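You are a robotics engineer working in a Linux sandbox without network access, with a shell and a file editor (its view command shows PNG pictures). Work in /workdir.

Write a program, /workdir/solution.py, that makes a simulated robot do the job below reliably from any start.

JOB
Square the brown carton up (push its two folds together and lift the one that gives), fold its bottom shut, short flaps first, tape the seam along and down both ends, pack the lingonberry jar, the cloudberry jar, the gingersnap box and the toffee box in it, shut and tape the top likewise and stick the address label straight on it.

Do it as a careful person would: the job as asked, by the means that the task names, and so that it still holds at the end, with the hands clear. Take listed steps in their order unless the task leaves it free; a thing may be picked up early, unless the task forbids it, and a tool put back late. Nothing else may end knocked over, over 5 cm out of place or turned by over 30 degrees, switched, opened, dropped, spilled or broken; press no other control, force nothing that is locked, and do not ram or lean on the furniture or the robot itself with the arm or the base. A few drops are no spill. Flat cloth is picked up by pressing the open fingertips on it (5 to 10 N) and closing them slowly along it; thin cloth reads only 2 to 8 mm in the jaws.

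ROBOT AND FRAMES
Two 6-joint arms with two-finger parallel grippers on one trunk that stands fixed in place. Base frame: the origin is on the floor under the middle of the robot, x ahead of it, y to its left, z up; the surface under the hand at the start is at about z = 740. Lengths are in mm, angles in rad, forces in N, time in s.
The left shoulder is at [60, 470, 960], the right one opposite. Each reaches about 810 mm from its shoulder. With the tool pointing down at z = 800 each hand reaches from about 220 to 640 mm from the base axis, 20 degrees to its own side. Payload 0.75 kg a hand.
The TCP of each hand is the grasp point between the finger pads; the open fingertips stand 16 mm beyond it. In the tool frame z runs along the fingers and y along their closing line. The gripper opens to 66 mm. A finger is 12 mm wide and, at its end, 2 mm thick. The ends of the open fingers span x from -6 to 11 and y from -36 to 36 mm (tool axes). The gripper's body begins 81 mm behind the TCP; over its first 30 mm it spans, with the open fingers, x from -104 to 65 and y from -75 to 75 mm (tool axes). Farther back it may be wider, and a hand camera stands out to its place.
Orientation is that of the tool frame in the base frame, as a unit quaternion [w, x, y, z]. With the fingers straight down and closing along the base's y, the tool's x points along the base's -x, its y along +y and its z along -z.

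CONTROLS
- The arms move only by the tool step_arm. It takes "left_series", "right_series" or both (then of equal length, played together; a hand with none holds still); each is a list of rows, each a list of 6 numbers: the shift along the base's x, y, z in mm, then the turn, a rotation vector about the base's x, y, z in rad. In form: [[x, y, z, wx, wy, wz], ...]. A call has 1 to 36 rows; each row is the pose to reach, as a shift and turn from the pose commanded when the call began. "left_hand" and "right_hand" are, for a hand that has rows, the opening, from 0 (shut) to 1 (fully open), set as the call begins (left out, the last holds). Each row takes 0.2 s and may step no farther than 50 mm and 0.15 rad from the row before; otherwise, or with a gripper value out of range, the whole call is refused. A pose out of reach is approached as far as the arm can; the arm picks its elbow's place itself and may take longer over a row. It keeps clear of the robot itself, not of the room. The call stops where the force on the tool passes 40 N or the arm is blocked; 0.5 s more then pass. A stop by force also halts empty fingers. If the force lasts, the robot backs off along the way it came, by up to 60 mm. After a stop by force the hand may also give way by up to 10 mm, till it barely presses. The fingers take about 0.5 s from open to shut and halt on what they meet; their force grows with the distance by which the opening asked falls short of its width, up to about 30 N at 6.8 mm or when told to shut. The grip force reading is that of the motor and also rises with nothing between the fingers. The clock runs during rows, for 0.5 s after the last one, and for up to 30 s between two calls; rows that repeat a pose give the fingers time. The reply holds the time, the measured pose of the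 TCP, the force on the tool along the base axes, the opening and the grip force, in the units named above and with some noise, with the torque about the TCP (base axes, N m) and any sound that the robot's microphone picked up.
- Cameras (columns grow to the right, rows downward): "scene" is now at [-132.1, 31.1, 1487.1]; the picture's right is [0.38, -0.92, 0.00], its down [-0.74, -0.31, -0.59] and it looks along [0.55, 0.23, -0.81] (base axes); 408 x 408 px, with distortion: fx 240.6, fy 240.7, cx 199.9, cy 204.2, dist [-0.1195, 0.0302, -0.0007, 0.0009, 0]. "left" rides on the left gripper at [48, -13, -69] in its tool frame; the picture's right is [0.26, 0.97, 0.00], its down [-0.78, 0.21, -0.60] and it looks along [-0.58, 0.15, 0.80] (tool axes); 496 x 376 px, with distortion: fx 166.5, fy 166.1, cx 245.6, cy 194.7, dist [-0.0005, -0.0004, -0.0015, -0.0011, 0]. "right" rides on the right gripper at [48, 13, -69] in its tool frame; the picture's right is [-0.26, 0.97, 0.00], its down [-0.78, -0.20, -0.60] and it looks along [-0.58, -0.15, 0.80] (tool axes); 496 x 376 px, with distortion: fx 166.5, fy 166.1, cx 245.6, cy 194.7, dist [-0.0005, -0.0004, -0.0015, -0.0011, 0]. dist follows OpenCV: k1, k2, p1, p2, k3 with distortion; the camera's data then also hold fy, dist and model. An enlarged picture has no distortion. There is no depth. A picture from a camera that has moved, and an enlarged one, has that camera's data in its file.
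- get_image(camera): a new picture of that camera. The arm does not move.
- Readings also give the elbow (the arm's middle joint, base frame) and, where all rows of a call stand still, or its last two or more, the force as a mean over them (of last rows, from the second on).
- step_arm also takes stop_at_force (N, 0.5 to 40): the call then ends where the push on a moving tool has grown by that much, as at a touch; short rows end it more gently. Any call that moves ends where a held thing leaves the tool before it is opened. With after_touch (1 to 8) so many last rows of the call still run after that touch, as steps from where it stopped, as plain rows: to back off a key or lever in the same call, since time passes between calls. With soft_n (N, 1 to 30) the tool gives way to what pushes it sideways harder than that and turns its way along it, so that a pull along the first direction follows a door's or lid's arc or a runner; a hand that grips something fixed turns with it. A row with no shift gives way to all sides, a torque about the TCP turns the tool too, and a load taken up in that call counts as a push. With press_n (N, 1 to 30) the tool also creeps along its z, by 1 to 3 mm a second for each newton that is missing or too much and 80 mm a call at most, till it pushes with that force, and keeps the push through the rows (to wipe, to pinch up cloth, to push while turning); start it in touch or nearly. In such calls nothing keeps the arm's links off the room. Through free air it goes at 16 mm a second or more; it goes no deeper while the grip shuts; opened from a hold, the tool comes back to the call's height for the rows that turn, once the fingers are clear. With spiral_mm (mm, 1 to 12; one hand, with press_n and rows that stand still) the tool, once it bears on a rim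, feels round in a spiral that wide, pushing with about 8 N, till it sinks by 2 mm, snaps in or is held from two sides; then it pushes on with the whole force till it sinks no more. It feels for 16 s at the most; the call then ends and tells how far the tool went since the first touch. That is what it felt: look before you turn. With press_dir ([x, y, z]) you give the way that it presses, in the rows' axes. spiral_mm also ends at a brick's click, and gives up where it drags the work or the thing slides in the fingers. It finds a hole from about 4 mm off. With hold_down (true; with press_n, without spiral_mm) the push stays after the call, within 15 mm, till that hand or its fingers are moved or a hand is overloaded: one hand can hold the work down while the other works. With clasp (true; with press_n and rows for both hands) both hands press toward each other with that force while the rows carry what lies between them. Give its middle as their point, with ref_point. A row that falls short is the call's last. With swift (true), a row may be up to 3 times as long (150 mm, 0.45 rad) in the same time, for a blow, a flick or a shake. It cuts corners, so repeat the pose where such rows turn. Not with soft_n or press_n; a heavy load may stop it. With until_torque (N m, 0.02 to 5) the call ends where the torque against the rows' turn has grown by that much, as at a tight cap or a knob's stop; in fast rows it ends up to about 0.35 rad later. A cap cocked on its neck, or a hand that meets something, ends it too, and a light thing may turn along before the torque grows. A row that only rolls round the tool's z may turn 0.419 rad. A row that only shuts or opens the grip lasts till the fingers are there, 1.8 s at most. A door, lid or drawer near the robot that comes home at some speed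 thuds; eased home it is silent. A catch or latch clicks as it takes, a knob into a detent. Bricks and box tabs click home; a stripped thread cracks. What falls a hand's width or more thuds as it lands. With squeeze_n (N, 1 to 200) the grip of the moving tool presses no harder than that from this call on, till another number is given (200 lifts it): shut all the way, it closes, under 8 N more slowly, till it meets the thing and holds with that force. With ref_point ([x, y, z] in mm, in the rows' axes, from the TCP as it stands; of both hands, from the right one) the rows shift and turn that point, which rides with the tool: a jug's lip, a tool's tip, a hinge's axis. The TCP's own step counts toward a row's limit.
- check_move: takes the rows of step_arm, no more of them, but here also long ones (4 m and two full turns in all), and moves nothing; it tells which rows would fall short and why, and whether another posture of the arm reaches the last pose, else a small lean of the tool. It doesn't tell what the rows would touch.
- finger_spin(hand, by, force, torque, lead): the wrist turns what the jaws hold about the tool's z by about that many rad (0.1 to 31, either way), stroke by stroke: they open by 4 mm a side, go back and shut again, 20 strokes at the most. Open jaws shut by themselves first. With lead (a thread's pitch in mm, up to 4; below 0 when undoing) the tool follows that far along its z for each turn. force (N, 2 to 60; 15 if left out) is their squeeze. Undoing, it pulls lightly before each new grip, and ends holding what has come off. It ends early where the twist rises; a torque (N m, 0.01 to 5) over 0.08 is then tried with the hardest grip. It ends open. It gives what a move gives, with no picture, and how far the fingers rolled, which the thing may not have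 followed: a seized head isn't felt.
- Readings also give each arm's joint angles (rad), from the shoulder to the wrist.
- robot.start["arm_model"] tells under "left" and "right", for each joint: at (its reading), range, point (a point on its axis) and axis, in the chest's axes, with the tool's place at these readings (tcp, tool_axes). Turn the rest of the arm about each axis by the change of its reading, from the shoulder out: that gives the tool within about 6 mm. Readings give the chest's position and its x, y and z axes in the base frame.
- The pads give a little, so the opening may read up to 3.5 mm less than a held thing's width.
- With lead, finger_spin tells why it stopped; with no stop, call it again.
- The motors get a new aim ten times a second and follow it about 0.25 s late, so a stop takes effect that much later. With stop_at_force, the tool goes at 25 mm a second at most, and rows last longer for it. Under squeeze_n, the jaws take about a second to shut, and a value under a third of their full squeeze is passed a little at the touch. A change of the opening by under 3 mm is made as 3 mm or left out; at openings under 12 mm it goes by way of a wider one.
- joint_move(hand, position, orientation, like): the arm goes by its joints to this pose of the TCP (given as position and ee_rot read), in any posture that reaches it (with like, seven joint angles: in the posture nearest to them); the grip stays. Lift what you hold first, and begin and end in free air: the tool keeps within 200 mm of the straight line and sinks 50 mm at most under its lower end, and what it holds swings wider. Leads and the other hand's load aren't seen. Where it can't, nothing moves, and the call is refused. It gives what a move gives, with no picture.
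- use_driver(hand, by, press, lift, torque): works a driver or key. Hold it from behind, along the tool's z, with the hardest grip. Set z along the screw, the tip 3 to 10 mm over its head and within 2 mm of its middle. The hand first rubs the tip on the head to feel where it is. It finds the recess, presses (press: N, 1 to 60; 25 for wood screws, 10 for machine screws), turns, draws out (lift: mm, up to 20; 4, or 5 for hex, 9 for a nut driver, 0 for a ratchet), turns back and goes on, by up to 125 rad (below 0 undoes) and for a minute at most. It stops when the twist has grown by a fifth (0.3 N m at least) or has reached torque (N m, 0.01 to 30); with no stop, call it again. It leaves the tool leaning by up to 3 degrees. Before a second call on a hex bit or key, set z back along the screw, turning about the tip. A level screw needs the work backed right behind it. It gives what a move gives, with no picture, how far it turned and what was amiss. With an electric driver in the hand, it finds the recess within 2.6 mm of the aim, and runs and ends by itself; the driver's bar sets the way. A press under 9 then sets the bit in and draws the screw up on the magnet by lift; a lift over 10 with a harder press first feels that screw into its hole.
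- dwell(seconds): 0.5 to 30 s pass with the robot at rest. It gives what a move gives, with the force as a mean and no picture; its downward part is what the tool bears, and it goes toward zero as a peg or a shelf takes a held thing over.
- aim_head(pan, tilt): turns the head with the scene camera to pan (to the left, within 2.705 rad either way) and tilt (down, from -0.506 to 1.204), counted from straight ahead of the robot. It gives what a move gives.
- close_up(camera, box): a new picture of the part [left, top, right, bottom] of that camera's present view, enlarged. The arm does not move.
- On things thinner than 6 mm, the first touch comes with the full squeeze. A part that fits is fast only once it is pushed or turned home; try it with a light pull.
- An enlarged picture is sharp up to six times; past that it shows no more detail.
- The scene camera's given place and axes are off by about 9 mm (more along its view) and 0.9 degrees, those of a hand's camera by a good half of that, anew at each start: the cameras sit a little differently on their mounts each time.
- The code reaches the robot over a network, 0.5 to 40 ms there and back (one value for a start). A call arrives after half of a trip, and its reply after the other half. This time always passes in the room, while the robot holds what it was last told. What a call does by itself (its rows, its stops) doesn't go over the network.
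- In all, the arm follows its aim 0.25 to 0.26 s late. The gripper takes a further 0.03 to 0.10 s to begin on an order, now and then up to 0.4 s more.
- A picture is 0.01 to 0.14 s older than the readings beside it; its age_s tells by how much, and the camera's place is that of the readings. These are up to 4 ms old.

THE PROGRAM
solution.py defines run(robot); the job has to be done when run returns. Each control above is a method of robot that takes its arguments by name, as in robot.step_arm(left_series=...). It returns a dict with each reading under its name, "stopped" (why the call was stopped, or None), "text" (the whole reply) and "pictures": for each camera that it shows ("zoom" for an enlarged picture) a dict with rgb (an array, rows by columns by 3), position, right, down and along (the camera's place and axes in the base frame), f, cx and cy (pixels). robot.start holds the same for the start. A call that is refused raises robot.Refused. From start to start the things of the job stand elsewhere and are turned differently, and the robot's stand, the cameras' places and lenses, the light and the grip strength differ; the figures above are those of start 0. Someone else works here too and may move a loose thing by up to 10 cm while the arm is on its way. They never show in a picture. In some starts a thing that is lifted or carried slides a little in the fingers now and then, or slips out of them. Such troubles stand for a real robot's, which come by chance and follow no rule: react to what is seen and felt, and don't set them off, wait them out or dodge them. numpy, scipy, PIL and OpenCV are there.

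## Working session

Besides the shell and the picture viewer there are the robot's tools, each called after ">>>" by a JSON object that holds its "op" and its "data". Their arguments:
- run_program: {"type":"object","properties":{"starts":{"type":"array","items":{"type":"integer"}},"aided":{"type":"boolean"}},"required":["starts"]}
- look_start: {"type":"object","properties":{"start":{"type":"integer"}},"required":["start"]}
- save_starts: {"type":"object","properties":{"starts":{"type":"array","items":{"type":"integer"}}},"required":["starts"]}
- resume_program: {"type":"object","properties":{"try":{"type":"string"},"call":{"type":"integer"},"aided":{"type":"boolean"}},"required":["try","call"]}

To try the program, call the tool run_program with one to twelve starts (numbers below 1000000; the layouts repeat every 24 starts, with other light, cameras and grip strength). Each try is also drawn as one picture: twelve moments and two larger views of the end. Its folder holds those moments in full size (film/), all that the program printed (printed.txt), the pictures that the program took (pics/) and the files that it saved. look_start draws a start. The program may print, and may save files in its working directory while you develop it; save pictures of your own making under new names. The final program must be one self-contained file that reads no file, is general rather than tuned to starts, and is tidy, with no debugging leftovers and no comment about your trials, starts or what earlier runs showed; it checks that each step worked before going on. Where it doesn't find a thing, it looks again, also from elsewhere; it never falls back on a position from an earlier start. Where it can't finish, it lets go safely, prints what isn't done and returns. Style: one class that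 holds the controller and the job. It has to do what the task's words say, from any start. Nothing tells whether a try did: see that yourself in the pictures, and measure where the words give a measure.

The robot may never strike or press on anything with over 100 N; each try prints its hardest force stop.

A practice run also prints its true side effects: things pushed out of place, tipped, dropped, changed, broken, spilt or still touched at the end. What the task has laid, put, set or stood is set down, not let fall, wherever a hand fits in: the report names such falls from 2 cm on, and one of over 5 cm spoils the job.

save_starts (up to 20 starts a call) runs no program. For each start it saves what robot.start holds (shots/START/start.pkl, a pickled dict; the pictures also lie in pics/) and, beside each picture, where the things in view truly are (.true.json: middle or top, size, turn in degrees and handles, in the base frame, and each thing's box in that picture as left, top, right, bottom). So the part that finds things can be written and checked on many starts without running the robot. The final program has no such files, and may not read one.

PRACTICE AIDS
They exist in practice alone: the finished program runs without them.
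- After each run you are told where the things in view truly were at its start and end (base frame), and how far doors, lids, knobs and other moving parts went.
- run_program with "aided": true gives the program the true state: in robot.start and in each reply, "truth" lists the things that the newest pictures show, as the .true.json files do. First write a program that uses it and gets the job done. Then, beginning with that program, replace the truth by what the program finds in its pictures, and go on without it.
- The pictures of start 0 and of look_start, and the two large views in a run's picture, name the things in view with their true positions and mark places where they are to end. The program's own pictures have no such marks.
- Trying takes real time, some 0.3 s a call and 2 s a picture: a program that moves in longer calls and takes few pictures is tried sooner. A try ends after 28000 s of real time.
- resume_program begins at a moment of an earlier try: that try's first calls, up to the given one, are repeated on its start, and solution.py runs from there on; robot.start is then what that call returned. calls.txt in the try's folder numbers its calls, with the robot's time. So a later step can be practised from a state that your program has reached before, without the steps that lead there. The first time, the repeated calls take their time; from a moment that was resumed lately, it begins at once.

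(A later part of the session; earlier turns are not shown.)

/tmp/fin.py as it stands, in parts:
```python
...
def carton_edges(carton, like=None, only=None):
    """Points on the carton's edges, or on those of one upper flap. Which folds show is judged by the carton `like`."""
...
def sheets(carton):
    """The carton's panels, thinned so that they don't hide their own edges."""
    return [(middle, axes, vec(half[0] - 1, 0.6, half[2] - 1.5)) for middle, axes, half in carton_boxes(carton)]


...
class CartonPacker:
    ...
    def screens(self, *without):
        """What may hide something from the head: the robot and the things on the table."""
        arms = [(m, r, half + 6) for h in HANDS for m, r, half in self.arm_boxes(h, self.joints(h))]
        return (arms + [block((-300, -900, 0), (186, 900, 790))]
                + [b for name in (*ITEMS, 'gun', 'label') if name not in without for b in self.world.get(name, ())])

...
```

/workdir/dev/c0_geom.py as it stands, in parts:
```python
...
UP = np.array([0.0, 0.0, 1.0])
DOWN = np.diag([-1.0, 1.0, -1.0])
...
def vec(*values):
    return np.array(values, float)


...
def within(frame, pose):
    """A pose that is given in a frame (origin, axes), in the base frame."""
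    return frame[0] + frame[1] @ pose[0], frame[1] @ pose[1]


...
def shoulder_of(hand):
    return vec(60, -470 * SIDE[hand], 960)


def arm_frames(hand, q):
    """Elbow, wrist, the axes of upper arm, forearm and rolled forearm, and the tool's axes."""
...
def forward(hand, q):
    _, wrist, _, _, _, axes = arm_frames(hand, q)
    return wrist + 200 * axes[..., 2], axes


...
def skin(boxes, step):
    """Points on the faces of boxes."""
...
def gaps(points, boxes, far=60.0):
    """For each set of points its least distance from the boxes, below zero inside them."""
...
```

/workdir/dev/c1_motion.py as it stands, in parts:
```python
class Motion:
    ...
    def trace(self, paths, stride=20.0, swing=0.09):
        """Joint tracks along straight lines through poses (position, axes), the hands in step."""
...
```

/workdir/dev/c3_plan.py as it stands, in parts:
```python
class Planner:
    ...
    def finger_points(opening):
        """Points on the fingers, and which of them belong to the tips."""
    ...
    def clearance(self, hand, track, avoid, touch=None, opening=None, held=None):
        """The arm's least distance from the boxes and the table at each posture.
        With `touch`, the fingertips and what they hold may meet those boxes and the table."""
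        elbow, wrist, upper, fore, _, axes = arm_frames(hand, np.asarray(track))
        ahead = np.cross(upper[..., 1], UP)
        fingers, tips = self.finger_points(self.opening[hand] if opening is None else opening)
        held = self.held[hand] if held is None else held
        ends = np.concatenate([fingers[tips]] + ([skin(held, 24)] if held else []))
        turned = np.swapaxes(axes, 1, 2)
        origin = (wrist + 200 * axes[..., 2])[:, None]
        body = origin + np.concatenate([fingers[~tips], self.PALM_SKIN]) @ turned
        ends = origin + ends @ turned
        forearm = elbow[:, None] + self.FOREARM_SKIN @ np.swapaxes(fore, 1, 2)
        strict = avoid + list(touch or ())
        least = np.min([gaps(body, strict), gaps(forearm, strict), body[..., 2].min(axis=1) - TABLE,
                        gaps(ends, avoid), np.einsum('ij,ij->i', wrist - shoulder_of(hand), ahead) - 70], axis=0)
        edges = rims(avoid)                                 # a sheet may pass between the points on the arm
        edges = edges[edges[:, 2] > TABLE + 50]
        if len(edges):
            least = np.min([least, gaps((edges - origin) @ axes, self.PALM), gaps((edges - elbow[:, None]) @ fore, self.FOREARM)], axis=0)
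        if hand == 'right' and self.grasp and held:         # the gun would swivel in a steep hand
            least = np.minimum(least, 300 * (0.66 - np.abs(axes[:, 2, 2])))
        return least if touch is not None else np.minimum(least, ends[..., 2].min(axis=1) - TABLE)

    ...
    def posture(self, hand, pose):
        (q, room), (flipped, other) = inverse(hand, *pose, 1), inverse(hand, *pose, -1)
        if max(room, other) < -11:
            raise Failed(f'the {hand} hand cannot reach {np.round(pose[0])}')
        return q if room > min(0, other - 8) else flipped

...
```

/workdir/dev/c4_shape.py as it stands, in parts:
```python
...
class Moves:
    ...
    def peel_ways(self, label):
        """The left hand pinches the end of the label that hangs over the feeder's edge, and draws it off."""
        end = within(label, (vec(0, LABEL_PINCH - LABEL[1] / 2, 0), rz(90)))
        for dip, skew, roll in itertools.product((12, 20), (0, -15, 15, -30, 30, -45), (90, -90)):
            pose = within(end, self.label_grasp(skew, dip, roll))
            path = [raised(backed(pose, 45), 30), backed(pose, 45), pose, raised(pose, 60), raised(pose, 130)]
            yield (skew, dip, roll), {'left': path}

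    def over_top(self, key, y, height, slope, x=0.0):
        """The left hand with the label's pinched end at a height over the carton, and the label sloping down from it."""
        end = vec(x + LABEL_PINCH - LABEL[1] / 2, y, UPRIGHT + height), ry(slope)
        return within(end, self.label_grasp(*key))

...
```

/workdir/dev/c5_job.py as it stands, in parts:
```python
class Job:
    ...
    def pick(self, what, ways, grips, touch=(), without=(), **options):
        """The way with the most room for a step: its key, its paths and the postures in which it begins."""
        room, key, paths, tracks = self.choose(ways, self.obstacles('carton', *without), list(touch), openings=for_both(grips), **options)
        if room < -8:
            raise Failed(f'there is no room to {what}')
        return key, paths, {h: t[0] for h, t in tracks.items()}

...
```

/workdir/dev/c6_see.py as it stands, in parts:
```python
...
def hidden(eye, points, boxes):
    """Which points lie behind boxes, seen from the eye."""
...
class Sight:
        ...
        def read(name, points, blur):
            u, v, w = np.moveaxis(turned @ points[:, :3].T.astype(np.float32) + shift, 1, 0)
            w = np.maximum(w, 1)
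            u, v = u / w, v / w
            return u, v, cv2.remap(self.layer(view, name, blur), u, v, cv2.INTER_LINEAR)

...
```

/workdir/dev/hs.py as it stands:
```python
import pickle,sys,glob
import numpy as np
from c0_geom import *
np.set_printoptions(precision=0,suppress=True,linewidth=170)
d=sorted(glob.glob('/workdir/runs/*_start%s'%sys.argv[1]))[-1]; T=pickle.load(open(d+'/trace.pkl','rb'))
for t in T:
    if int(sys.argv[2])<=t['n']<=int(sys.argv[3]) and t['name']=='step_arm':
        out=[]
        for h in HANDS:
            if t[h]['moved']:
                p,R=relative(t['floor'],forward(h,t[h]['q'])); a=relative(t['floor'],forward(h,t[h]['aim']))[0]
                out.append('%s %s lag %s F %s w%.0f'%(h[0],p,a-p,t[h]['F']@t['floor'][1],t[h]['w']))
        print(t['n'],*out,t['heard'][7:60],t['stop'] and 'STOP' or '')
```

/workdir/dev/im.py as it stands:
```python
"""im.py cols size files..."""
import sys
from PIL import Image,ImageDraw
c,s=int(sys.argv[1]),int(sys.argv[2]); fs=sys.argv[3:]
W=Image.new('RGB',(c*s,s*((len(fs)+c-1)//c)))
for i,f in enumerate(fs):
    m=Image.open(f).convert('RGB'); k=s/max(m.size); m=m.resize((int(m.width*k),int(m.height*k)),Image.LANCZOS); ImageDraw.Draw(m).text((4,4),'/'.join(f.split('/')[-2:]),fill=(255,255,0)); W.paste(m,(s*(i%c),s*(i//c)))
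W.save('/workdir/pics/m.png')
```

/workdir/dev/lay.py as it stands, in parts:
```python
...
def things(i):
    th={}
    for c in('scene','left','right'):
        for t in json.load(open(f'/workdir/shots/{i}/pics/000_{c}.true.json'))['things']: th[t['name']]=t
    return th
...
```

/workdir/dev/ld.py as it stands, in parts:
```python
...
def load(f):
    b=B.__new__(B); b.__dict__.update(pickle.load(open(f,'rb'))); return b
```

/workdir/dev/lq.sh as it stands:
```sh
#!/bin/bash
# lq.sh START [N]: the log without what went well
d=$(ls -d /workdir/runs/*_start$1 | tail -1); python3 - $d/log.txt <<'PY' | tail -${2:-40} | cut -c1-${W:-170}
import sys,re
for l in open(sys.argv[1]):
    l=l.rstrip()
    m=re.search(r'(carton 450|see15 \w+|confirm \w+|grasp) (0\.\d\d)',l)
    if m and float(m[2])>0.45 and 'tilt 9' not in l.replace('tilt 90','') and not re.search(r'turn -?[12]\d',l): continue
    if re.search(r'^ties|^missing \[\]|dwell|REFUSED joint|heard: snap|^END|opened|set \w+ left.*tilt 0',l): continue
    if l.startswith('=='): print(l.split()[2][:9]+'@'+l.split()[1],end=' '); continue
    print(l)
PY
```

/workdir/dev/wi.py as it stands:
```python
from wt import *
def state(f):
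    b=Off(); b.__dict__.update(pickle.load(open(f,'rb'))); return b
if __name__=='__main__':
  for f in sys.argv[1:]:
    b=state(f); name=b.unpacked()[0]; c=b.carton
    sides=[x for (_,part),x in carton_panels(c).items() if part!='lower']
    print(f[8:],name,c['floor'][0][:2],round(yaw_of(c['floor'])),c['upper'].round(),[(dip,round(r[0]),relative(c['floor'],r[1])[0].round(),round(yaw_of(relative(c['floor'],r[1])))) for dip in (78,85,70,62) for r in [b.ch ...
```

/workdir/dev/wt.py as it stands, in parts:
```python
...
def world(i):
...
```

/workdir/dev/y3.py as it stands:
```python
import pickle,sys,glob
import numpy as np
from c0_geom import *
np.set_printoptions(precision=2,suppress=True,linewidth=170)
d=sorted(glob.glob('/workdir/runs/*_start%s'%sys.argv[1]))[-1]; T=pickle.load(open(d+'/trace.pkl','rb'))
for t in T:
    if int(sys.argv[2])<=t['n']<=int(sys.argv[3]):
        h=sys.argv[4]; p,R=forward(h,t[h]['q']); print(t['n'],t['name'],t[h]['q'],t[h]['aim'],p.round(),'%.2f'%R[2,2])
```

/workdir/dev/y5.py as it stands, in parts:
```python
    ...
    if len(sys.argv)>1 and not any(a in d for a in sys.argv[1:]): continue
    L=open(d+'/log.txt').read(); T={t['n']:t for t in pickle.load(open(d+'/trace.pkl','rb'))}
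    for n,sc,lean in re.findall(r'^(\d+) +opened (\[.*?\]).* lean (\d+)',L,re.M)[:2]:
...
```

```bash
cd /workdir/dev; python3 hs.py 158 560 600; d=$(ls -d ../runs/*_start158|tail -1); ls $d | grep -E "^s(5[4-9]|6)" | tr '\n' ' '; ls $d/film; python3 im.py 2 500 $d/s562_feeder.png $d/s598_carton.png $d/s600_carton.png $d/s613_carton.png
```

```text
560 l [-42.  -8. 198.] lag [-1. -3. -1.] F [-9.  4.  4.] w0  
561 l [-37. -30. 209.] lag [-1.  0. -3.] F [-9.  4.  3.] w0  
563 l [-39. -29. 204.] lag [ 1. -1.  2.] F [2. 0. 3.] w0  
564 l [-39. -31. 204.] lag [1. 1. 2.] F [-12.   4.   2.] w0  
565 l [-46. -31. 162.] lag [1. 1. 2.] F [ 2. -0.  5.] w0  
566 l [-54. -31. 144.] lag [1. 1. 3.] F [-2. -0. -5.] w0  
567 l [-55. -31. 129.] lag [ -4.   1. -11.] F [-15.   4.   8.] w0  
568 r [ 31. -25. 165.] lag [-0. -1. -1.] F [ -2. -11.   1.] w44  
569 r [ 30. -24. 124.] lag [ 1. -2. -6.] F [ 3. -1. 14.] w43  
570 l [-55. -30. 123.] lag [-4.  0. -5.] F [-7.  2.  5.] w13  
571 l [-127.  -29.  162.] lag [ 0. -1.  2.] F [10. -5. -7.] w13  
572 r [ 30. -26. 135.] lag [ 1. -0.  2.] F [-1.  0. -7.] w44  
573 l [-565.  360.  345.] lag [1. 1. 5.] F [ 1.  2. -5.] w13  
574 r [ 49. -27. 124.] lag [-0.  1. -1.] F [ 0. -1.  7.] w44  
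575 r [ 49. -26. 123.] lag [ 0.  0. -1.] F [-1. -4. 15.] w44  
576 r [ 50. -25. 134.] lag [-1. -1.  0.] F [ 0. -0. -7.] w44  
577 r [ 32. -26. 123.] lag [ 1. -0. -1.] F [1. 1. 6.] w44  
578 r [ 32. -26. 123.] lag [ 1. -0. -0.] F [ 2.  2. 17.] w44  
579 r [ 33. -26. 134.] lag [0. 0. 1.] F [-1. -1. -7.] w44  
580 r [ 16. -26. 124.] lag [ 1.  0. -1.] F [1. 1. 7.] w44  
581 r [ 17. -26. 123.] lag [ 0. -0. -0.] F [ 4.  3. 18.] w44  
582 r [ 16. -26. 134.] lag [1. 0. 1.] F [-0. -0. -7.] w44  
583 r [  0. -27. 123.] lag [ 1.  1. -1.] F [1. 2. 5.] w44  
584 r [  0. -26. 124.] lag [ 1.  0. -1.] F [ 1.  0. 17.] w44  
585 r [  1. -26. 135.] lag [ 0. -0. -0.] F [ 0.  0. -8.] w44  
586 r [-15. -26. 123.] lag [ 0.  0. -1.] F [ 1. -2.  7.] w44  
587 r [-15. -26. 123.] lag [ 0.  0. -1.] F [ 1. -1. 17.] w44  
588 r [-16. -26. 134.] lag [1. 0. 1.] F [ 0. -1. -8.] w44  
589 r [-32. -26. 123.] lag [ 1.  0. -1.] F [1. 2. 6.] w44  
590 r [-32. -26. 123.] lag [ 1. -0. -0.] F [ 1. -2. 16.] w44  
591 r [-32. -25. 134.] lag [ 1. -1.  0.] F [ 0. -0. -8.] w44  
592 r [-48. -27. 124.] lag [ 1.  1. -2.] F [1. 3. 5.] w44  
593 r [-47. -26. 122.] lag [ 0.  0. -0.] F [ 2.  3. 18.] w44  
594 r [-47. -26. 135.] lag [ 0. -0. -0.] F [ 1.  1. -7.] w44  
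595 r [ 49. -25. 148.] lag [ 2. -1. -2.] F [ -3. -12.   1.] w6  
596 r [-51. -26. 155.] lag [ 0. -0. -0.] F [-0.  0. -8.] w6  
597 r [ 266. -266.  348.] lag [0. 0. 2.] F [6. 7. 4.] w6  
s540_tape.png s543_tape.png s544_thing.png s562_feeder.png s598_carton.png s600_carton.png s602_carton.png s603_mishap.png s611_carton.png s613_carton.png s615_carton.png s616_mishap.png 00_0s.png
01_41s.png
02_94s.png
03_136s.png
04_206s.png
05_290s.png
06_361s.png
07_501s.png
08_692s.png
09_857s.png
10_1004s.png
11_1163s.png
```

View /workdir/pics/m.png

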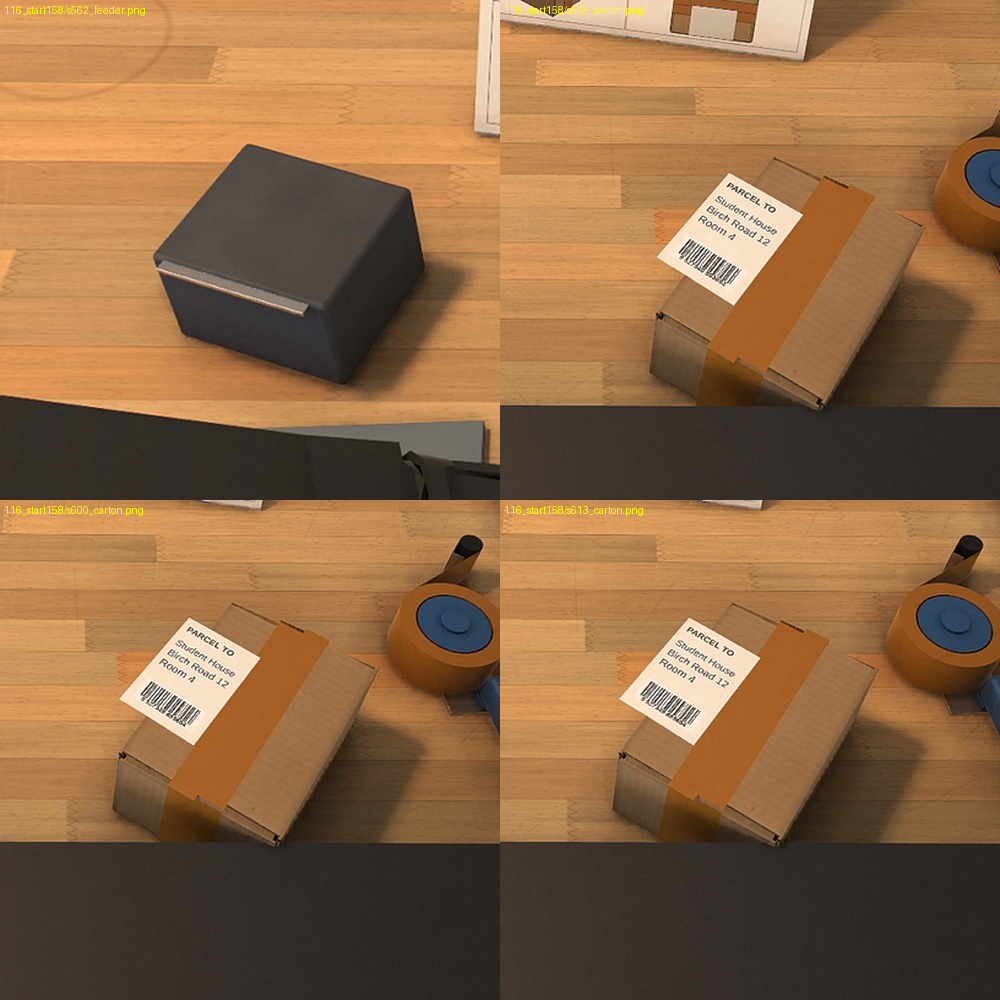

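```bash
cd /workdir/dev; d=$(ls -d ../runs/*_start158|tail -1); sed -n '/== 461/,/== 543/p' $d/log.txt | tail -5 | cut -c1-150; python3 hs.py 158 540 560;  sed -n 1,60p dev.py | grep -n "truth" ; grep -E "^(54|55|56)" $d/calls.txt | tr '\n' ';'; ls $d/pics | tail -40 | grep png | tr '\n' ' '
```

```text
531   grasp 0.60 turn -3 err [ 2. -3.  1.] w 21.8
   pick put the tape gun back 6 (6, 6)
538    see15 gun 0.87 [ 389. -421.] [-1.  1.  0.] 0 tilt 0
539 1034s carton 450 0.53 [ 352. -148.] -53 lean 91 [90. 90. 90. 90.] | err [0. 1.] -0 tilt 90 lean 93 [90. 90. 90. 90.]
== 543 label 1041s cpu 68
541 r [204. -83. 216.] lag [-1. -0. -1.] F [2. 1. 6.] w66  
543 r [ 266. -265.  350.] lag [ 0. -0. -0.] F [ 1.  2. -7.] w66  
545 l [-370.  428.  178.] lag [2. 1. 1.] F [1. 1. 5.] w20  
547 l [-304.  338.  124.] lag [ 1. -0.  2.] F [2. 2. 4.] w20  
549 l [-302.  337.   97.] lag [-2.  0. -1.] F [-4. -3.  7.] w20  
550 l [-304.  336.   95.] lag [0. 1. 1.] F [2. 1. 4.] w20  
551 l [-302.  339.   97.] lag [-2. -1. -1.] F [-3. -1. -9.] w20  
552 l [-266.  360.   82.] lag [-1. -1. -2.] F [-6. -4.  6.] w20  
553 l [-264.  362.   86.] lag [-3. -2. -6.] F [-13.  -9.  14.] w0  
554 l [-267.  361.  212.] lag [-0. -2. -1.] F [ -1.  -0. -10.] w0  
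555 l [-163.  216.  177.] lag [-1. -1. -3.] F [-9. -1.  2.] w0  
560 l [-42.  -8. 198.] lag [-1. -3. -1.] F [-9.  4.  4.] w0  
10:        if not hasattr(self,'truth'): self.truth={}
11:        self.take_truth(r)
15:            if not l.startswith(('time_s','left_','right_','chest','head pan','left joints','right joints','picture','truth','taken','stops so far','stopped in')) and 'heard: rip' not in l and 'times; it has' not in l and l.strip() and name!='check_move' and not self.mock(): print('  >>',self.n,l[:200])
17:    def take_truth(self,r):
18:        if r.get('truth'):
20:            for t in r['truth']:
26:                k=t['name'].replace('brown carton ','').replace('brown ',''); self.truth[k]=t; self.fresh.add(k)
41:        k={'label':'address label','gun':'blue tape gun','board':'preserve board'}.get(name,name); t=s.truth.get(k)
42:        if 'jar' in k and t: t=min([s.truth[j] for j in ITEMS[2:]],key=lambda t:np.linalg.norm(frame[0]-t['centre']))
45:        P=[(s.things[n][0][:2],vec(*s.truth[k]['centre'][:2])) for n,k in (('carton','carton'),('label','address label'),('gun','blue tape gun'),('toffee box',)*2,('gingersnap box',)*2) if n in s.things and k in s.truth]
50:        T=s.truth; fr=lambda t:(vec(*t['centre']),rz(t['yaw']))
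59:        T=s.truth; c=T['carton']; yaw=c['yaw']; x,y,z=c['centre']
54 85.9 s step_arm;55 89.7 s step_arm;56 89.7 s close_up;540 1041.3 s close_up;541 1044.0 s step_arm;542 1045.3 s joint_move;543 1047.3 s step_arm;544 1047.3 s close_up;545 1048.4 s step_arm;546 1049.7 s step_arm;547 1051.1 s step_arm;548 1053.2 s step_arm;549 1055.0 s step_arm;550 1059.9 s step_arm;551 1062.2 s step_arm;552 1064.7 s step_arm;553 1065.9 s step_arm;554 1065.9 s close_up;555 1067.3 s step_arm;556 1068.6 s step_arm;557 1071.1 s step_arm;558 1072.5 s step_arm;559 1074.4 s step_arm;560 1079.0 s step_arm;561 1081.3 s step_arm;562 1082.7 s step_arm;563 1087.4 s step_arm;564 1088.2 s step_arm;565 1093.8 s step_arm;566 1095.6 s step_arm;567 1097.1 s step_arm;568 1098.1 s step_arm;569 1099.6 s step_arm;583_right.png 590_zoom.png 591_zoom.png 592_zoom.png 594_right.png 596_zoom.png 600_zoom.png 615_zoom.png 652_zoom.png 653_zoom.png 654_zoom.png 655_zoom.png 656_zoom.png 657_zoom.png 665_zoom.png 666_zoom.png 667_zoom.png 668_zoom.png 669_zoom.png 670_zoom.png 
```

```bash
cd /workdir/dev; d=$(ls -d ../runs/*_start158|tail -1); python3 y3.py 158 553 568 left; sed -n '/== 543/,$p' $d/log.txt | head -12 | cut -c1-150; for s in 147 149 157 159; do d=$(ls -d ../runs/*_start$s|tail -1);  n=$(grep "feeder" $d/log.txt | tail -1 | cut -d' ' -f1); python3 y3.py $s $((n-7)) $n left; echo; done
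```

```text
553 step_arm [ 0.45  0.55  2.37  0.09 -1.02 -1.6 ] [ 0.46  0.56  2.38  0.09 -1.02 -1.59] [481. 281. 826.] -0.33
554 step_arm [ 0.45  0.08  2.39  0.15 -0.56 -1.67] [ 0.46  0.08  2.39  0.14 -0.56 -1.67] [479. 283. 952.] -0.34
555 step_arm [ 0.72  0.25  2.11 -0.54 -0.25 -0.94] [ 0.72  0.25  2.11 -0.56 -0.25 -0.92] [426. 113. 917.] -0.53
560 step_arm [ 1.25  0.58  1.55 -1.97  0.35  0.56] [ 1.26  0.58  1.56 -1.97  0.35  0.56] [ 320. -119.  938.] -0.39
561 step_arm [ 1.29  0.6   1.52 -2.05  0.39  0.64] [ 1.29  0.6   1.53 -2.05  0.39  0.64] [ 305. -137.  949.] -0.34
563 step_arm [ 1.29  0.6   1.53 -2.06  0.39  0.65] [ 1.29  0.6   1.53 -2.05  0.39  0.64] [ 305. -134.  944.] -0.34
564 step_arm [ 1.29  0.6   1.53 -2.06  0.39  0.64] [ 1.29  0.6   1.53 -2.05  0.39  0.64] [ 304. -135.  944.] -0.34
565 step_arm [ 1.3   0.67  1.58 -2.25  0.45  0.86] [ 1.29  0.67  1.57 -2.25  0.45  0.87] [ 300. -130.  902.] -0.35
566 step_arm [ 1.3   0.67  1.59 -2.14  0.4   0.76] [ 1.3   0.66  1.58 -2.11  0.39  0.74] [ 295. -123.  884.] -0.42
567 step_arm [ 1.29  0.68  1.53 -1.77  0.31  0.41] [ 1.29  0.69  1.54 -1.76  0.31  0.4 ] [ 295. -122.  869.] -0.53
568 step_arm [ 1.29  0.68  1.53 -1.77  0.31  0.41] [ 1.29  0.69  1.54 -1.76  0.31  0.4 ] [ 295. -123.  869.] -0.52
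== 543 label 1041s cpu 68
544    see15 label 0.81 [533. 265.] [-0.  0.  0.] 0 tilt 0
REFUSED joint_move it found no way there; nothing moved
REFUSED joint_move it found no way there; nothing moved
REFUSED joint_move it found no way there; nothing moved
REFUSED joint_move it found no way there; nothing moved
562   feeder 0.03
598 1135s carton 450 0.16 [ 334. -156.] -64 lean 92 [90. 90. 90. 90.] | err [21. 40.] -28 tilt 90 lean 93 [90. 90. 90. 90.]
600 1135s carton 800 0.38 [ 293. -178.] -35 lean 93 [90. 91. 91. 90.] | err [ 1. -1.] 1 tilt 90 lean 93 [90. 90. 90. 90.]
602 1135s carton 1300 0.38 [ 754. -206.] -15 lean 94 [90. 90. 90. 90.] | err [391. 246.] 21 tilt 90 lean 93 [90. 90. 90. 90.]
Mishap: the carton is not to be seen.
611 1146s carton 450 0.16 [ 335. -156.] -64 lean 93 [90. 90. 91. 90.] | err [21. 41.] -28 tilt 90 lean 93 [90. 90. 90. 90.]
545 step_arm [ 1.15  0.71  1.8  -1.63  1.08 -2.24] [ 1.15  0.71  1.8  -1.64  1.09 -2.24] [417. 101. 838.] -0.35
546 step_arm [ 1.15  0.71  1.8  -1.64  1.09 -2.24] [ 1.15  0.71  1.8  -1.64  1.09 -2.24] [417. 101. 836.] -0.34
547 step_arm [ 1.15  0.72  1.8  -1.64  1.09 -2.24] [ 1.15  0.71  1.8  -1.64  1.09 -2.24] [418. 103. 835.] -0.34
548 step_arm [ 1.06  0.78  1.72 -1.7   1.03 -2.26] [ 1.06  0.79  1.71 -1.71  1.03 -2.25] [459. 105. 822.] -0.35
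549 step_arm [ 1.06  0.78  1.72 -1.71  1.03 -2.25] [ 1.06  0.79  1.71 -1.71  1.03 -2.25] [460. 104. 824.] -0.34
550 step_arm [ 1.06  0.47  1.74 -1.53  1.01 -2.59] [ 1.06  0.49  1.72 -1.53  1.02 -2.6 ] [459. 106. 952.] -0.35
551 step_arm [ 1.29  0.6   1.52 -1.99  0.4  -2.54] [ 1.29  0.6   1.52 -2.01  0.41 -2.53] [ 305. -135.  948.] -0.35

543 step_arm [ 1.08  0.67  1.91 -1.81  1.02  0.99] [ 1.08  0.67  1.92 -1.81  1.01  0.99] [435. 123. 835.] -0.34
544 step_arm [ 1.08  0.67  1.91 -1.81  1.02  0.99] [ 1.08  0.67  1.92 -1.81  1.01  0.99] [434. 122. 837.] -0.34
545 step_arm [ 1.07  0.66  1.92 -1.82  1.02  1.  ] [ 1.08  0.67  1.92 -1.81  1.01  0.99] [434. 126. 836.] -0.34
546 step_arm [ 0.99  0.76  1.8  -1.87  0.96  0.97] [ 0.99  0.75  1.81 -1.88  0.96  0.98] [477. 123. 819.] -0.34
547 step_arm [ 0.99  0.76  1.8  -1.88  0.97  0.97] [ 0.99  0.75  1.81 -1.88  0.96  0.98] [478. 122. 822.] -0.33
548 step_arm [ 0.98  0.44  1.81 -1.65  0.91  0.6 ] [ 0.99  0.43  1.82 -1.65  0.9   0.6 ] [478. 125. 950.] -0.34
549 step_arm [ 1.29  0.59  1.55 -2.1   0.39  0.69] [ 1.29  0.59  1.55 -2.09  0.39  0.68] [ 305. -132.  947.] -0.34

578 step_arm [ 1.18  0.62  1.83 -1.6   1.08  0.85] [ 1.18  0.63  1.84 -1.6   1.09  0.84] [407.  96. 867.] -0.35
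580 step_arm [ 1.18  0.7   1.83 -1.64  1.08  0.93] [ 1.18  0.71  1.82 -1.63  1.1   0.91] [404.  97. 837.] -0.35
581 step_arm [ 1.1   0.76  1.76 -1.71  1.04  0.92] [ 1.09  0.78  1.74 -1.71  1.04  0.9 ] [442. 101. 822.] -0.35
582 step_arm [ 1.1   0.76  1.76 -1.71  1.04  0.92] [ 1.09  0.78  1.74 -1.71  1.04  0.9 ] [442. 101. 823.] -0.34
583 step_arm [ 1.09  0.46  1.76 -1.52  1.02  0.56] [ 1.09  0.47  1.75 -1.53  1.03  0.56] [444. 101. 951.] -0.35
584 step_arm [ 1.29  0.72  1.31 -1.78  0.35  0.35] [ 1.29  0.73  1.29 -1.77  0.36  0.34] [ 312. -173.  947.] -0.34

537 step_arm [ 1.03  0.59  2.11 -1.96  1.02  1.14] [ 1.03  0.59  2.12 -1.97  1.01  1.14] [424. 166. 837.] -0.34
538 step_arm [ 1.03  0.6   2.12 -1.98  1.02  1.16] [ 1.03  0.59  2.12 -1.97  1.01  1.14] [425. 169. 834.] -0.34
539 step_arm [ 1.03  0.59  2.11 -1.96  1.01  1.14] [ 1.03  0.59  2.12 -1.97  1.01  1.14] [424. 167. 835.] -0.35
540 step_arm [ 0.93  0.67  2.   -2.04  0.96  1.13] [ 0.93  0.67  2.01 -2.05  0.96  1.14] [467. 165. 822.] -0.34
541 step_arm [ 0.94  0.67  2.   -2.04  0.98  1.13] [ 0.93  0.67  2.01 -2.05  0.96  1.14] [469. 165. 826.] -0.32
542 step_arm [ 0.93  0.33  2.01 -1.79  0.85  0.73] [ 0.93  0.32  2.01 -1.79  0.84  0.72] [468. 166. 950.] -0.34
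543 step_arm [ 1.27  0.6   1.54 -2.11  0.39  0.69] [ 1.27  0.6   1.54 -2.09  0.38  0.67] [ 313. -130.  947.] -0.33
```

```bash
cd /workdir/dev; cat > y6.py <<'EOF'
from wi import *
import glob,re
np.set_printoptions(precision=2,suppress=True,linewidth=170)
b=state(sorted(glob.glob('../runs/116_start156/at*.pkl'))[0]); b.grasp=None
for d in sorted(glob.glob('../runs/11[3-9]_start*')):
    L=open(d+'/log.txt').read(); T={t['n']:t for t in pickle.load(open(d+'/trace.pkl','rb'))}
    for n,h,short in re.findall(r">> (\d+) (\w+) hand out of reach.*?meet the robot's body; short by ([\d.]+)",L):
        t=T[int(n)]; out=[]
        for q in (t[h]['q'],t[h]['aim']):
            elbow, wrist, upper, fore, _, axes = arm_frames(h, q[None])
            origin=(wrist+200*axes[...,2])[:,None]; tr=np.swapaxes(axes,1,2)
            parts={'f':origin+b.finger_points(t[h]['w'])[0]@tr,**{'p%d'%i:origin+skin([x],15)@tr for i,x in enumerate(b.PALM)},'fa':elbow[:,None]+b.FOREARM_SKIN@np.swapaxes(fore,1,2)}
            g=sorted((round(gaps(p,[B])[0]),k,i) for k,p in parts.items() for i,B in enumerate(b.BODY))[:2]
            out.append((g,round(float(np.einsum('ij,ij->i', wrist - shoulder_of(h), np.cross(upper[...,1],UP))[0]-70))))
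        print(d[-3:],n,h[0],short,forward(h,t[h]['q'])[0].round(),out)
EOF
python3 y6.py | cut -c1-190;  d=$(ls -d ../runs/*_start156|tail -1); grep -n "gun" $d/log.txt | head -12 | cut -c1-120
```

```text
148 98 r 4.0 [ 317. -193.  878.] [([(1, 'p4', 0), (8, 'p3', 0)], 121), ([(4, 'p4', 0), (9, 'p3', 0)], 123)]
149 109 r 4.0 [ 275. -282.  909.] [([(-4, 'p0', 0), (20, 'p4', 1)], 92), ([(-7, 'p0', 0), (-2, 'p3', 0)], 91)]
149 110 r 14.0 [ 275. -280.  908.] [([(-4, 'p0', 0), (22, 'f', 0)], 94), ([(-7, 'p0', 0), (-2, 'p3', 0)], 91)]
149 111 r 13.0 [ 275. -280.  908.] [([(-4, 'p0', 0), (22, 'f', 0)], 94), ([(-7, 'p0', 0), (-2, 'p3', 0)], 91)]
149 127 r 8.0 [ 274. -284.  912.] [([(-6, 'p0', 0), (17, 'p4', 1)], 89), ([(-6, 'p0', 0), (-3, 'p3', 0)], 91)]
149 128 r 17.0 [ 274. -283.  912.] [([(-5, 'p0', 0), (17, 'p4', 1)], 89), ([(-6, 'p0', 0), (-3, 'p3', 0)], 91)]
149 129 r 15.0 [ 274. -283.  912.] [([(-6, 'p0', 0), (17, 'p4', 1)], 89), ([(-6, 'p0', 0), (-3, 'p3', 0)], 91)]
149 145 r 6.0 [ 274. -281.  911.] [([(-5, 'p0', 0), (18, 'p4', 1)], 90), ([(-6, 'p0', 0), (-4, 'p3', 0)], 91)]
149 146 r 16.0 [ 274. -280.  910.] [([(-5, 'p0', 0), (19, 'p4', 1)], 91), ([(-6, 'p0', 0), (-4, 'p3', 0)], 91)]
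149 147 r 15.0 [ 274. -280.  910.] [([(-5, 'p0', 0), (19, 'p4', 1)], 91), ([(-6, 'p0', 0), (-4, 'p3', 0)], 91)]
149 163 r 10.0 [ 276. -279.  898.] [([(-4, 'p0', 0), (15, 'p3', 0)], 91), ([(-6, 'p0', 0), (-4, 'p3', 0)], 90)]
149 164 r 12.0 [ 276. -279.  898.] [([(-4, 'p0', 0), (15, 'p3', 0)], 92), ([(-6, 'p0', 0), (-4, 'p3', 0)], 90)]
149 165 r 12.0 [ 276. -279.  898.] [([(-4, 'p0', 0), (15, 'p3', 0)], 92), ([(-6, 'p0', 0), (-4, 'p3', 0)], 90)]
149 516 r 5.0 [208.  93. 890.] [([(-5, 'p0', 0), (11, 'f', 0)], 381), ([(-9, 'p0', 0), (6, 'f', 0)], 380)]
156 232 r 5.0 [ 292. -392.  798.] [([(-3, 'p1', 0), (35, 'p1', 1)], 174), ([(-5, 'p1', 0), (35, 'p1', 1)], 173)]
156 233 r 5.0 [ 292. -392.  798.] [([(-3, 'p1', 0), (36, 'p1', 1)], 175), ([(-1, 'p1', 0), (23, 'p1', 1)], 135)]
156 234 r 2.0 [ 294. -393.  796.] [([(-2, 'p1', 0), (36, 'p1', 1)], 175), ([(-1, 'p1', 0), (23, 'p1', 1)], 135)]
156 434 l 4.0 [234. 448. 843.] [([(8, 'p2', 2), (21, 'p4', 2)], 50), ([(9, 'p2', 2), (22, 'p4', 2)], 53)]
156 437 l 6.0 [239. 445. 835.] [([(13, 'p2', 2), (25, 'fa', 2)], 56), ([(11, 'p2', 2), (14, 'f', 0)], 55)]
156 438 l 10.0 [234. 448. 834.] [([(10, 'p2', 2), (24, 'p4', 2)], 55), ([(11, 'p2', 2), (14, 'f', 0)], 55)]
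156 454 l 4.0 [234. 447. 842.] [([(8, 'p2', 2), (20, 'p4', 2)], 50), ([(9, 'p2', 2), (22, 'p4', 2)], 53)]
156 457 l 5.0 [240. 450. 836.] [([(14, 'p2', 2), (25, 'p4', 2)], 56), ([(11, 'p2', 2), (13, 'f', 0)], 55)]
156 458 l 10.0 [237. 449. 835.] [([(12, 'p2', 2), (24, 'p4', 2)], 55), ([(11, 'p2', 2), (13, 'f', 0)], 55)]
156 474 l 4.0 [232. 449. 842.] [([(7, 'p2', 2), (20, 'p4', 2)], 49), ([(8, 'p2', 2), (22, 'p4', 2)], 52)]
156 475 l 4.0 [231. 449. 840.] [([(7, 'p2', 2), (20, 'p4', 2)], 50), ([(8, 'p2', 2), (22, 'p4', 2)], 52)]
156 478 l 9.0 [238. 448. 836.] [([(12, 'p2', 2), (23, 'p4', 2)], 55), ([(11, 'p2', 2), (13, 'f', 0)], 55)]
156 479 l 5.0 [238. 448. 836.] [([(12, 'p2', 2), (23, 'p4', 2)], 55), ([(11, 'p2', 2), (13, 'f', 0)], 55)]
18:158    see15 gun 0.82 [ 331. -373.] [-13.   2.   0.] -1 tilt 0
19:160    confirm gun 0.47 [ 332. -374.] [-12.  -0.   0.] -1 tilt 0
20:162    confirm gun 0.40 [ 332. -377.] [-13.  -2.   0.] -1 tilt 0
31:   pick put the tape gun back -1 (12, 6)
33:   pick put the tape gun back -4 (6, 6)
39:245    see15 gun 0.28 [ 309. -360.] [ -9. -16.   0.] -10 tilt 0
40:247    see150 gun 0.81 [ 306. -343.] [-13.   1.   0.] -1 tilt 0
100:448    see15 gun 0.70 [ 306. -343.] [-13.   1.   0.] -1 tilt 0
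112:468    see15 gun 0.70 [ 306. -343.] [-13.   0.   0.] -1 tilt 0
125:489    see15 gun 0.70 [ 306. -343.] [-13.   0.   0.] -1 tilt 0
```

```bash
cd /workdir/dev; d=$(ls -d ../runs/*_start158|tail -1); sed -n '/== 395/,/== 435/p' $d/log.txt | cut -c1-220; python3 hs.py 158 400 413; for s in 147 149 157 159; do echo "--- $s"; W=130 ./lq.sh $s 200 | grep -v "confirm\|   set \|packed \|pick " | tr '\n' '|'; echo; done
```

```text
== 395 pack 736s cpu 57
396    see15 lingon 0.94 [408. 291.] [ 0. -0.  0.]  tilt 0
398    confirm lingon 0.84 [407. 292.] [-1. -0.  0.]  tilt 0
401    confirm lingon 0.76 [405. 292.] [-2. -0.  0.]  tilt 0
STOP 404 stopped in row 3 (left hand): the held thing left the tool; the commanded pose is now the 
413    set lingon left [-150.   45.   33.] -104 tilt 0
== 414 pack 767s cpu 57
415    see15 lingon 0.92 [307.   6.] [ 1. -1.  0.]  tilt 0
417    confirm lingon 0.79 [306.   6.] [1. 0. 0.]  tilt 0
420    confirm lingon 0.68 [306.   7.] [0. 0. 0.]  tilt 0
  >> 430 right hand out of reach, approached as far as the arm can: row 1 (row 1: the arm can't take that pose from this posture; short by 0.0 mm and 0.052 rad)
432    set lingon right [ -2. -38.  36.] -40 tilt 0
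435 802s carton 450 0.55 [ 353. -147.] -53 lean 93 [-65.   2. -59.  -1.] | err [2. 3.] -0 tilt 90 lean 93 [-64.  -0. -61.   0.]
== 435 fold_short_flaps 802s cpu 59
400 l [-317.  299.   98.] lag [2. 1. 0.] F [ 9.  2. -4.] w62  
402 l [-318.  295.   60.] lag [2. 3. 2.] F [ 2. -0.  4.] w62  
403 l [-318.  295.   60.] lag [2. 3. 2.] F [-2. -1.  7.] w50  
404 l [-316.  297.   85.] lag [ 1.  1. 52.] F [ 2.  1. -1.] w41  STOP
405 l [-313.  299.  141.] lag [-3. -0. -4.] F [  0.   1. -10.] w41  
406 l [-159.   46.  134.] lag [-2. -0. -5.] F [-10.   3.   0.] w41  
407 l [-161.   46.   70.] lag [-0.  0. -4.] F [1. 1. 2.] w41  
408 l [-161.   46.   66.] lag [-0.  0. -0.] F [ 1. -1.  3.] w41  
409 l [-162.   48.   65.] lag [ 1. -2.  1.] F [-3.  2.  1.] w41  
410 l [-159.   46.   61.] lag [-2.  0. -7.] F [-4.  1.  9.] w41  
411 l [-160.   46.   56.] lag [-1. -0. -2.] F [-3.  2.  3.] w62  
412 l [-156.   47.  137.] lag [-4. -1. -8.] F [-1. -0. -8.] w62  
--- 147
fold_shor@428 fold_long@438 454 901s carton 800 0.53 [ 350. -150.] -51 lean 92 [40. 93. 49. 90.] | err [0. 2.] 1 tilt 90 lean 93 [|523   grasp 0.51 turn -10 err [-3. -8. 16.] w 21.9|label@540 552   feeder 0.01|590   label 0.99 [ -6. -28. 106.] -1 (array([ -6., -30., 105.]), -91, 0)|The carton is packed, taped and labelled.|
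--- 149
206   grasp 0.40 turn -20 err [-15. -22.  59.] w 22.7|pack@393 pack@410   >> 425 right hand out of reach, approached as far as the arm can: row 1 (row 1: the arm can't take that pose f|  >> 516 right hand out of reach, approached as far as the arm can: row 2 (row 2: the arm would meet the robot's body; short by 5.|522   grasp 0.38 turn -17 err [-13. -18.  53.] w 22.4|522   grasp 0.37 turn -10 err [ -4. -18.  33.] w 22.4|527   grasp 0.62 turn -11 err [ 2. -2.  2.] w 21.8|label@539 550   feeder 0.02|588 1135s carton 800 0.46 [ 343. -134.] -55 lean 91 [91. 90. 90. 91.] | err [1. 2.] 0 tilt 90 lean 92 [90. 90. 90. 90.]|590 1135s carton 1300 0.47 [738. -64.] -90 lean 92 [90. 90. 90. 90.] | err [167. 367.] -35 tilt 90 lean 92 [90. 90. 90. 90.]|591   label 0.60 [-44. -11. 106.] 2 (array([  82., -421.,  105.]), -55, 0)|The carton is packed, taped and labelled.|
--- 157
STOP 102 stopped in row 4 (left hand): the force on the tool passed its limit at 40 N (the readings|stand_up@106 118 221s carton 450 0.37 [ 294. -253.] -89 lean 89 [-2. -2.  0.  9.] | err [ 1. 20.] -14 tilt 90 lean 74 [ 0. -1. -1.|120 221s carton 800 0.64 [ 274. -260.] -75 lean 75 [-1.  1. -2.  0.] | err [ 2. -0.] -0 tilt 90 lean 74 [ 0. -1. -1.  1.]|182   grasp 0.45 turn -1 err [-2. -0.  1.] w 21.8|559   grasp 0.41 turn -6 err [ -3. -11.  17.] w 22.4|label@576 585   feeder 0.01|622   label 0.97 [ -4. -30. 106.] 0 (array([ -5., -30., 105.]), -90, 0)|The carton is packed, taped and labelled.|
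--- 159
201   grasp 0.39 turn -5 err [ -1. -14.  22.] w 22.2|472   grasp 0.42 turn 0 err [-2. -3.  0.] w 21.8|label@533 544   feeder 0.00|579   label 0.99 [ -5. -28. 106.] 0 (array([ -7., -29., 105.]), -91, 0)|The carton is packed, taped and labelled.|
```

```bash
cd /workdir/dev; grep -n -A10 "def screens" c*.py | cut -c1-170; cat > y7.py <<'EOF'
from wi import *
b=state('../runs/116_start158/at543.pkl'); c=b.carton
v=pickle.load(open('../runs/116_start158/d598_carton.pkl','rb')); pos=(v['view'] if 'view' in v else v)['position'] if isinstance(v,dict) else v[0]['position']
key=b.pick('x',b.peel_ways(b.things['label']),20,b.world['label']+b.world['carton'],('label',))[0]; print(key)
E=carton_edges(c)
for x,h in ((0,95),(-60,95),(-100,95),(-140,95),(-100,130),(None,0)):
    if x is None: b.aim['left']=b.posture('left',(vec(300,520,1090),DOWN))
    else: b.aim['left']=b.posture('left',within(c['floor'],b.over_top(key,-26,h,0,x)))
    b.joints=lambda h:b.aim[h]
    print(x,h,(~hidden(pos,E[:,:3],b.screens()+sheets(c))).sum(),b.aim['left'].round(2))
EOF
python3 y7.py
```

```text
c7_fit.py:35:    def screens(self, *without):
c7_fit.py-36-        """What may hide something from the head: the robot and the things on the table."""
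c7_fit.py-37-        arms = [(m, r, half + 6) for h in HANDS for m, r, half in self.arm_boxes(h, self.joints(h))]
c7_fit.py-38-        return (arms + [block((-300, -900, 0), (186, 900, 790))]
c7_fit.py-39-                + [b for name in (*ITEMS, 'gun', 'label') if name not in without for b in self.world.get(name, ())])
c7_fit.py-40-
c7_fit.py-41-    def polish(self, sights, edges_at, spread, stiffness=0.5):
c7_fit.py-42-        """Vary some numbers from zero by about their spread, till the edges that they give fit each (view, which
c7_fit.py-43-        edges it shows) best: the score and the numbers."""
c7_fit.py-44-        edges = [edges_at(values) for values in np.vstack([0 * spread, np.diag(spread)])]
c7_fit.py-45-        random, mean, scatter = np.random.default_rng(0), 0 * spread, np.eye(len(spread))
(0, 20, 90)
0 95 66 [ 1.3  0.6  1.6 -2.1  0.4  0.7]
-60 95 104 [ 1.4  0.4  1.9 -2.2  0.5  0.9]
-100 95 130 [ 1.4  0.3  2.  -2.2  0.6  0.9]
-140 95 147 [ 1.5  0.2  2.2 -2.2  0.7  1. ]
-100 130 129 [ 1.4  0.2  2.  -2.1  0.5  0.8]
None 0 168 [-0.2 -0.4  1.9 -0.   1.7 -0.2]
```

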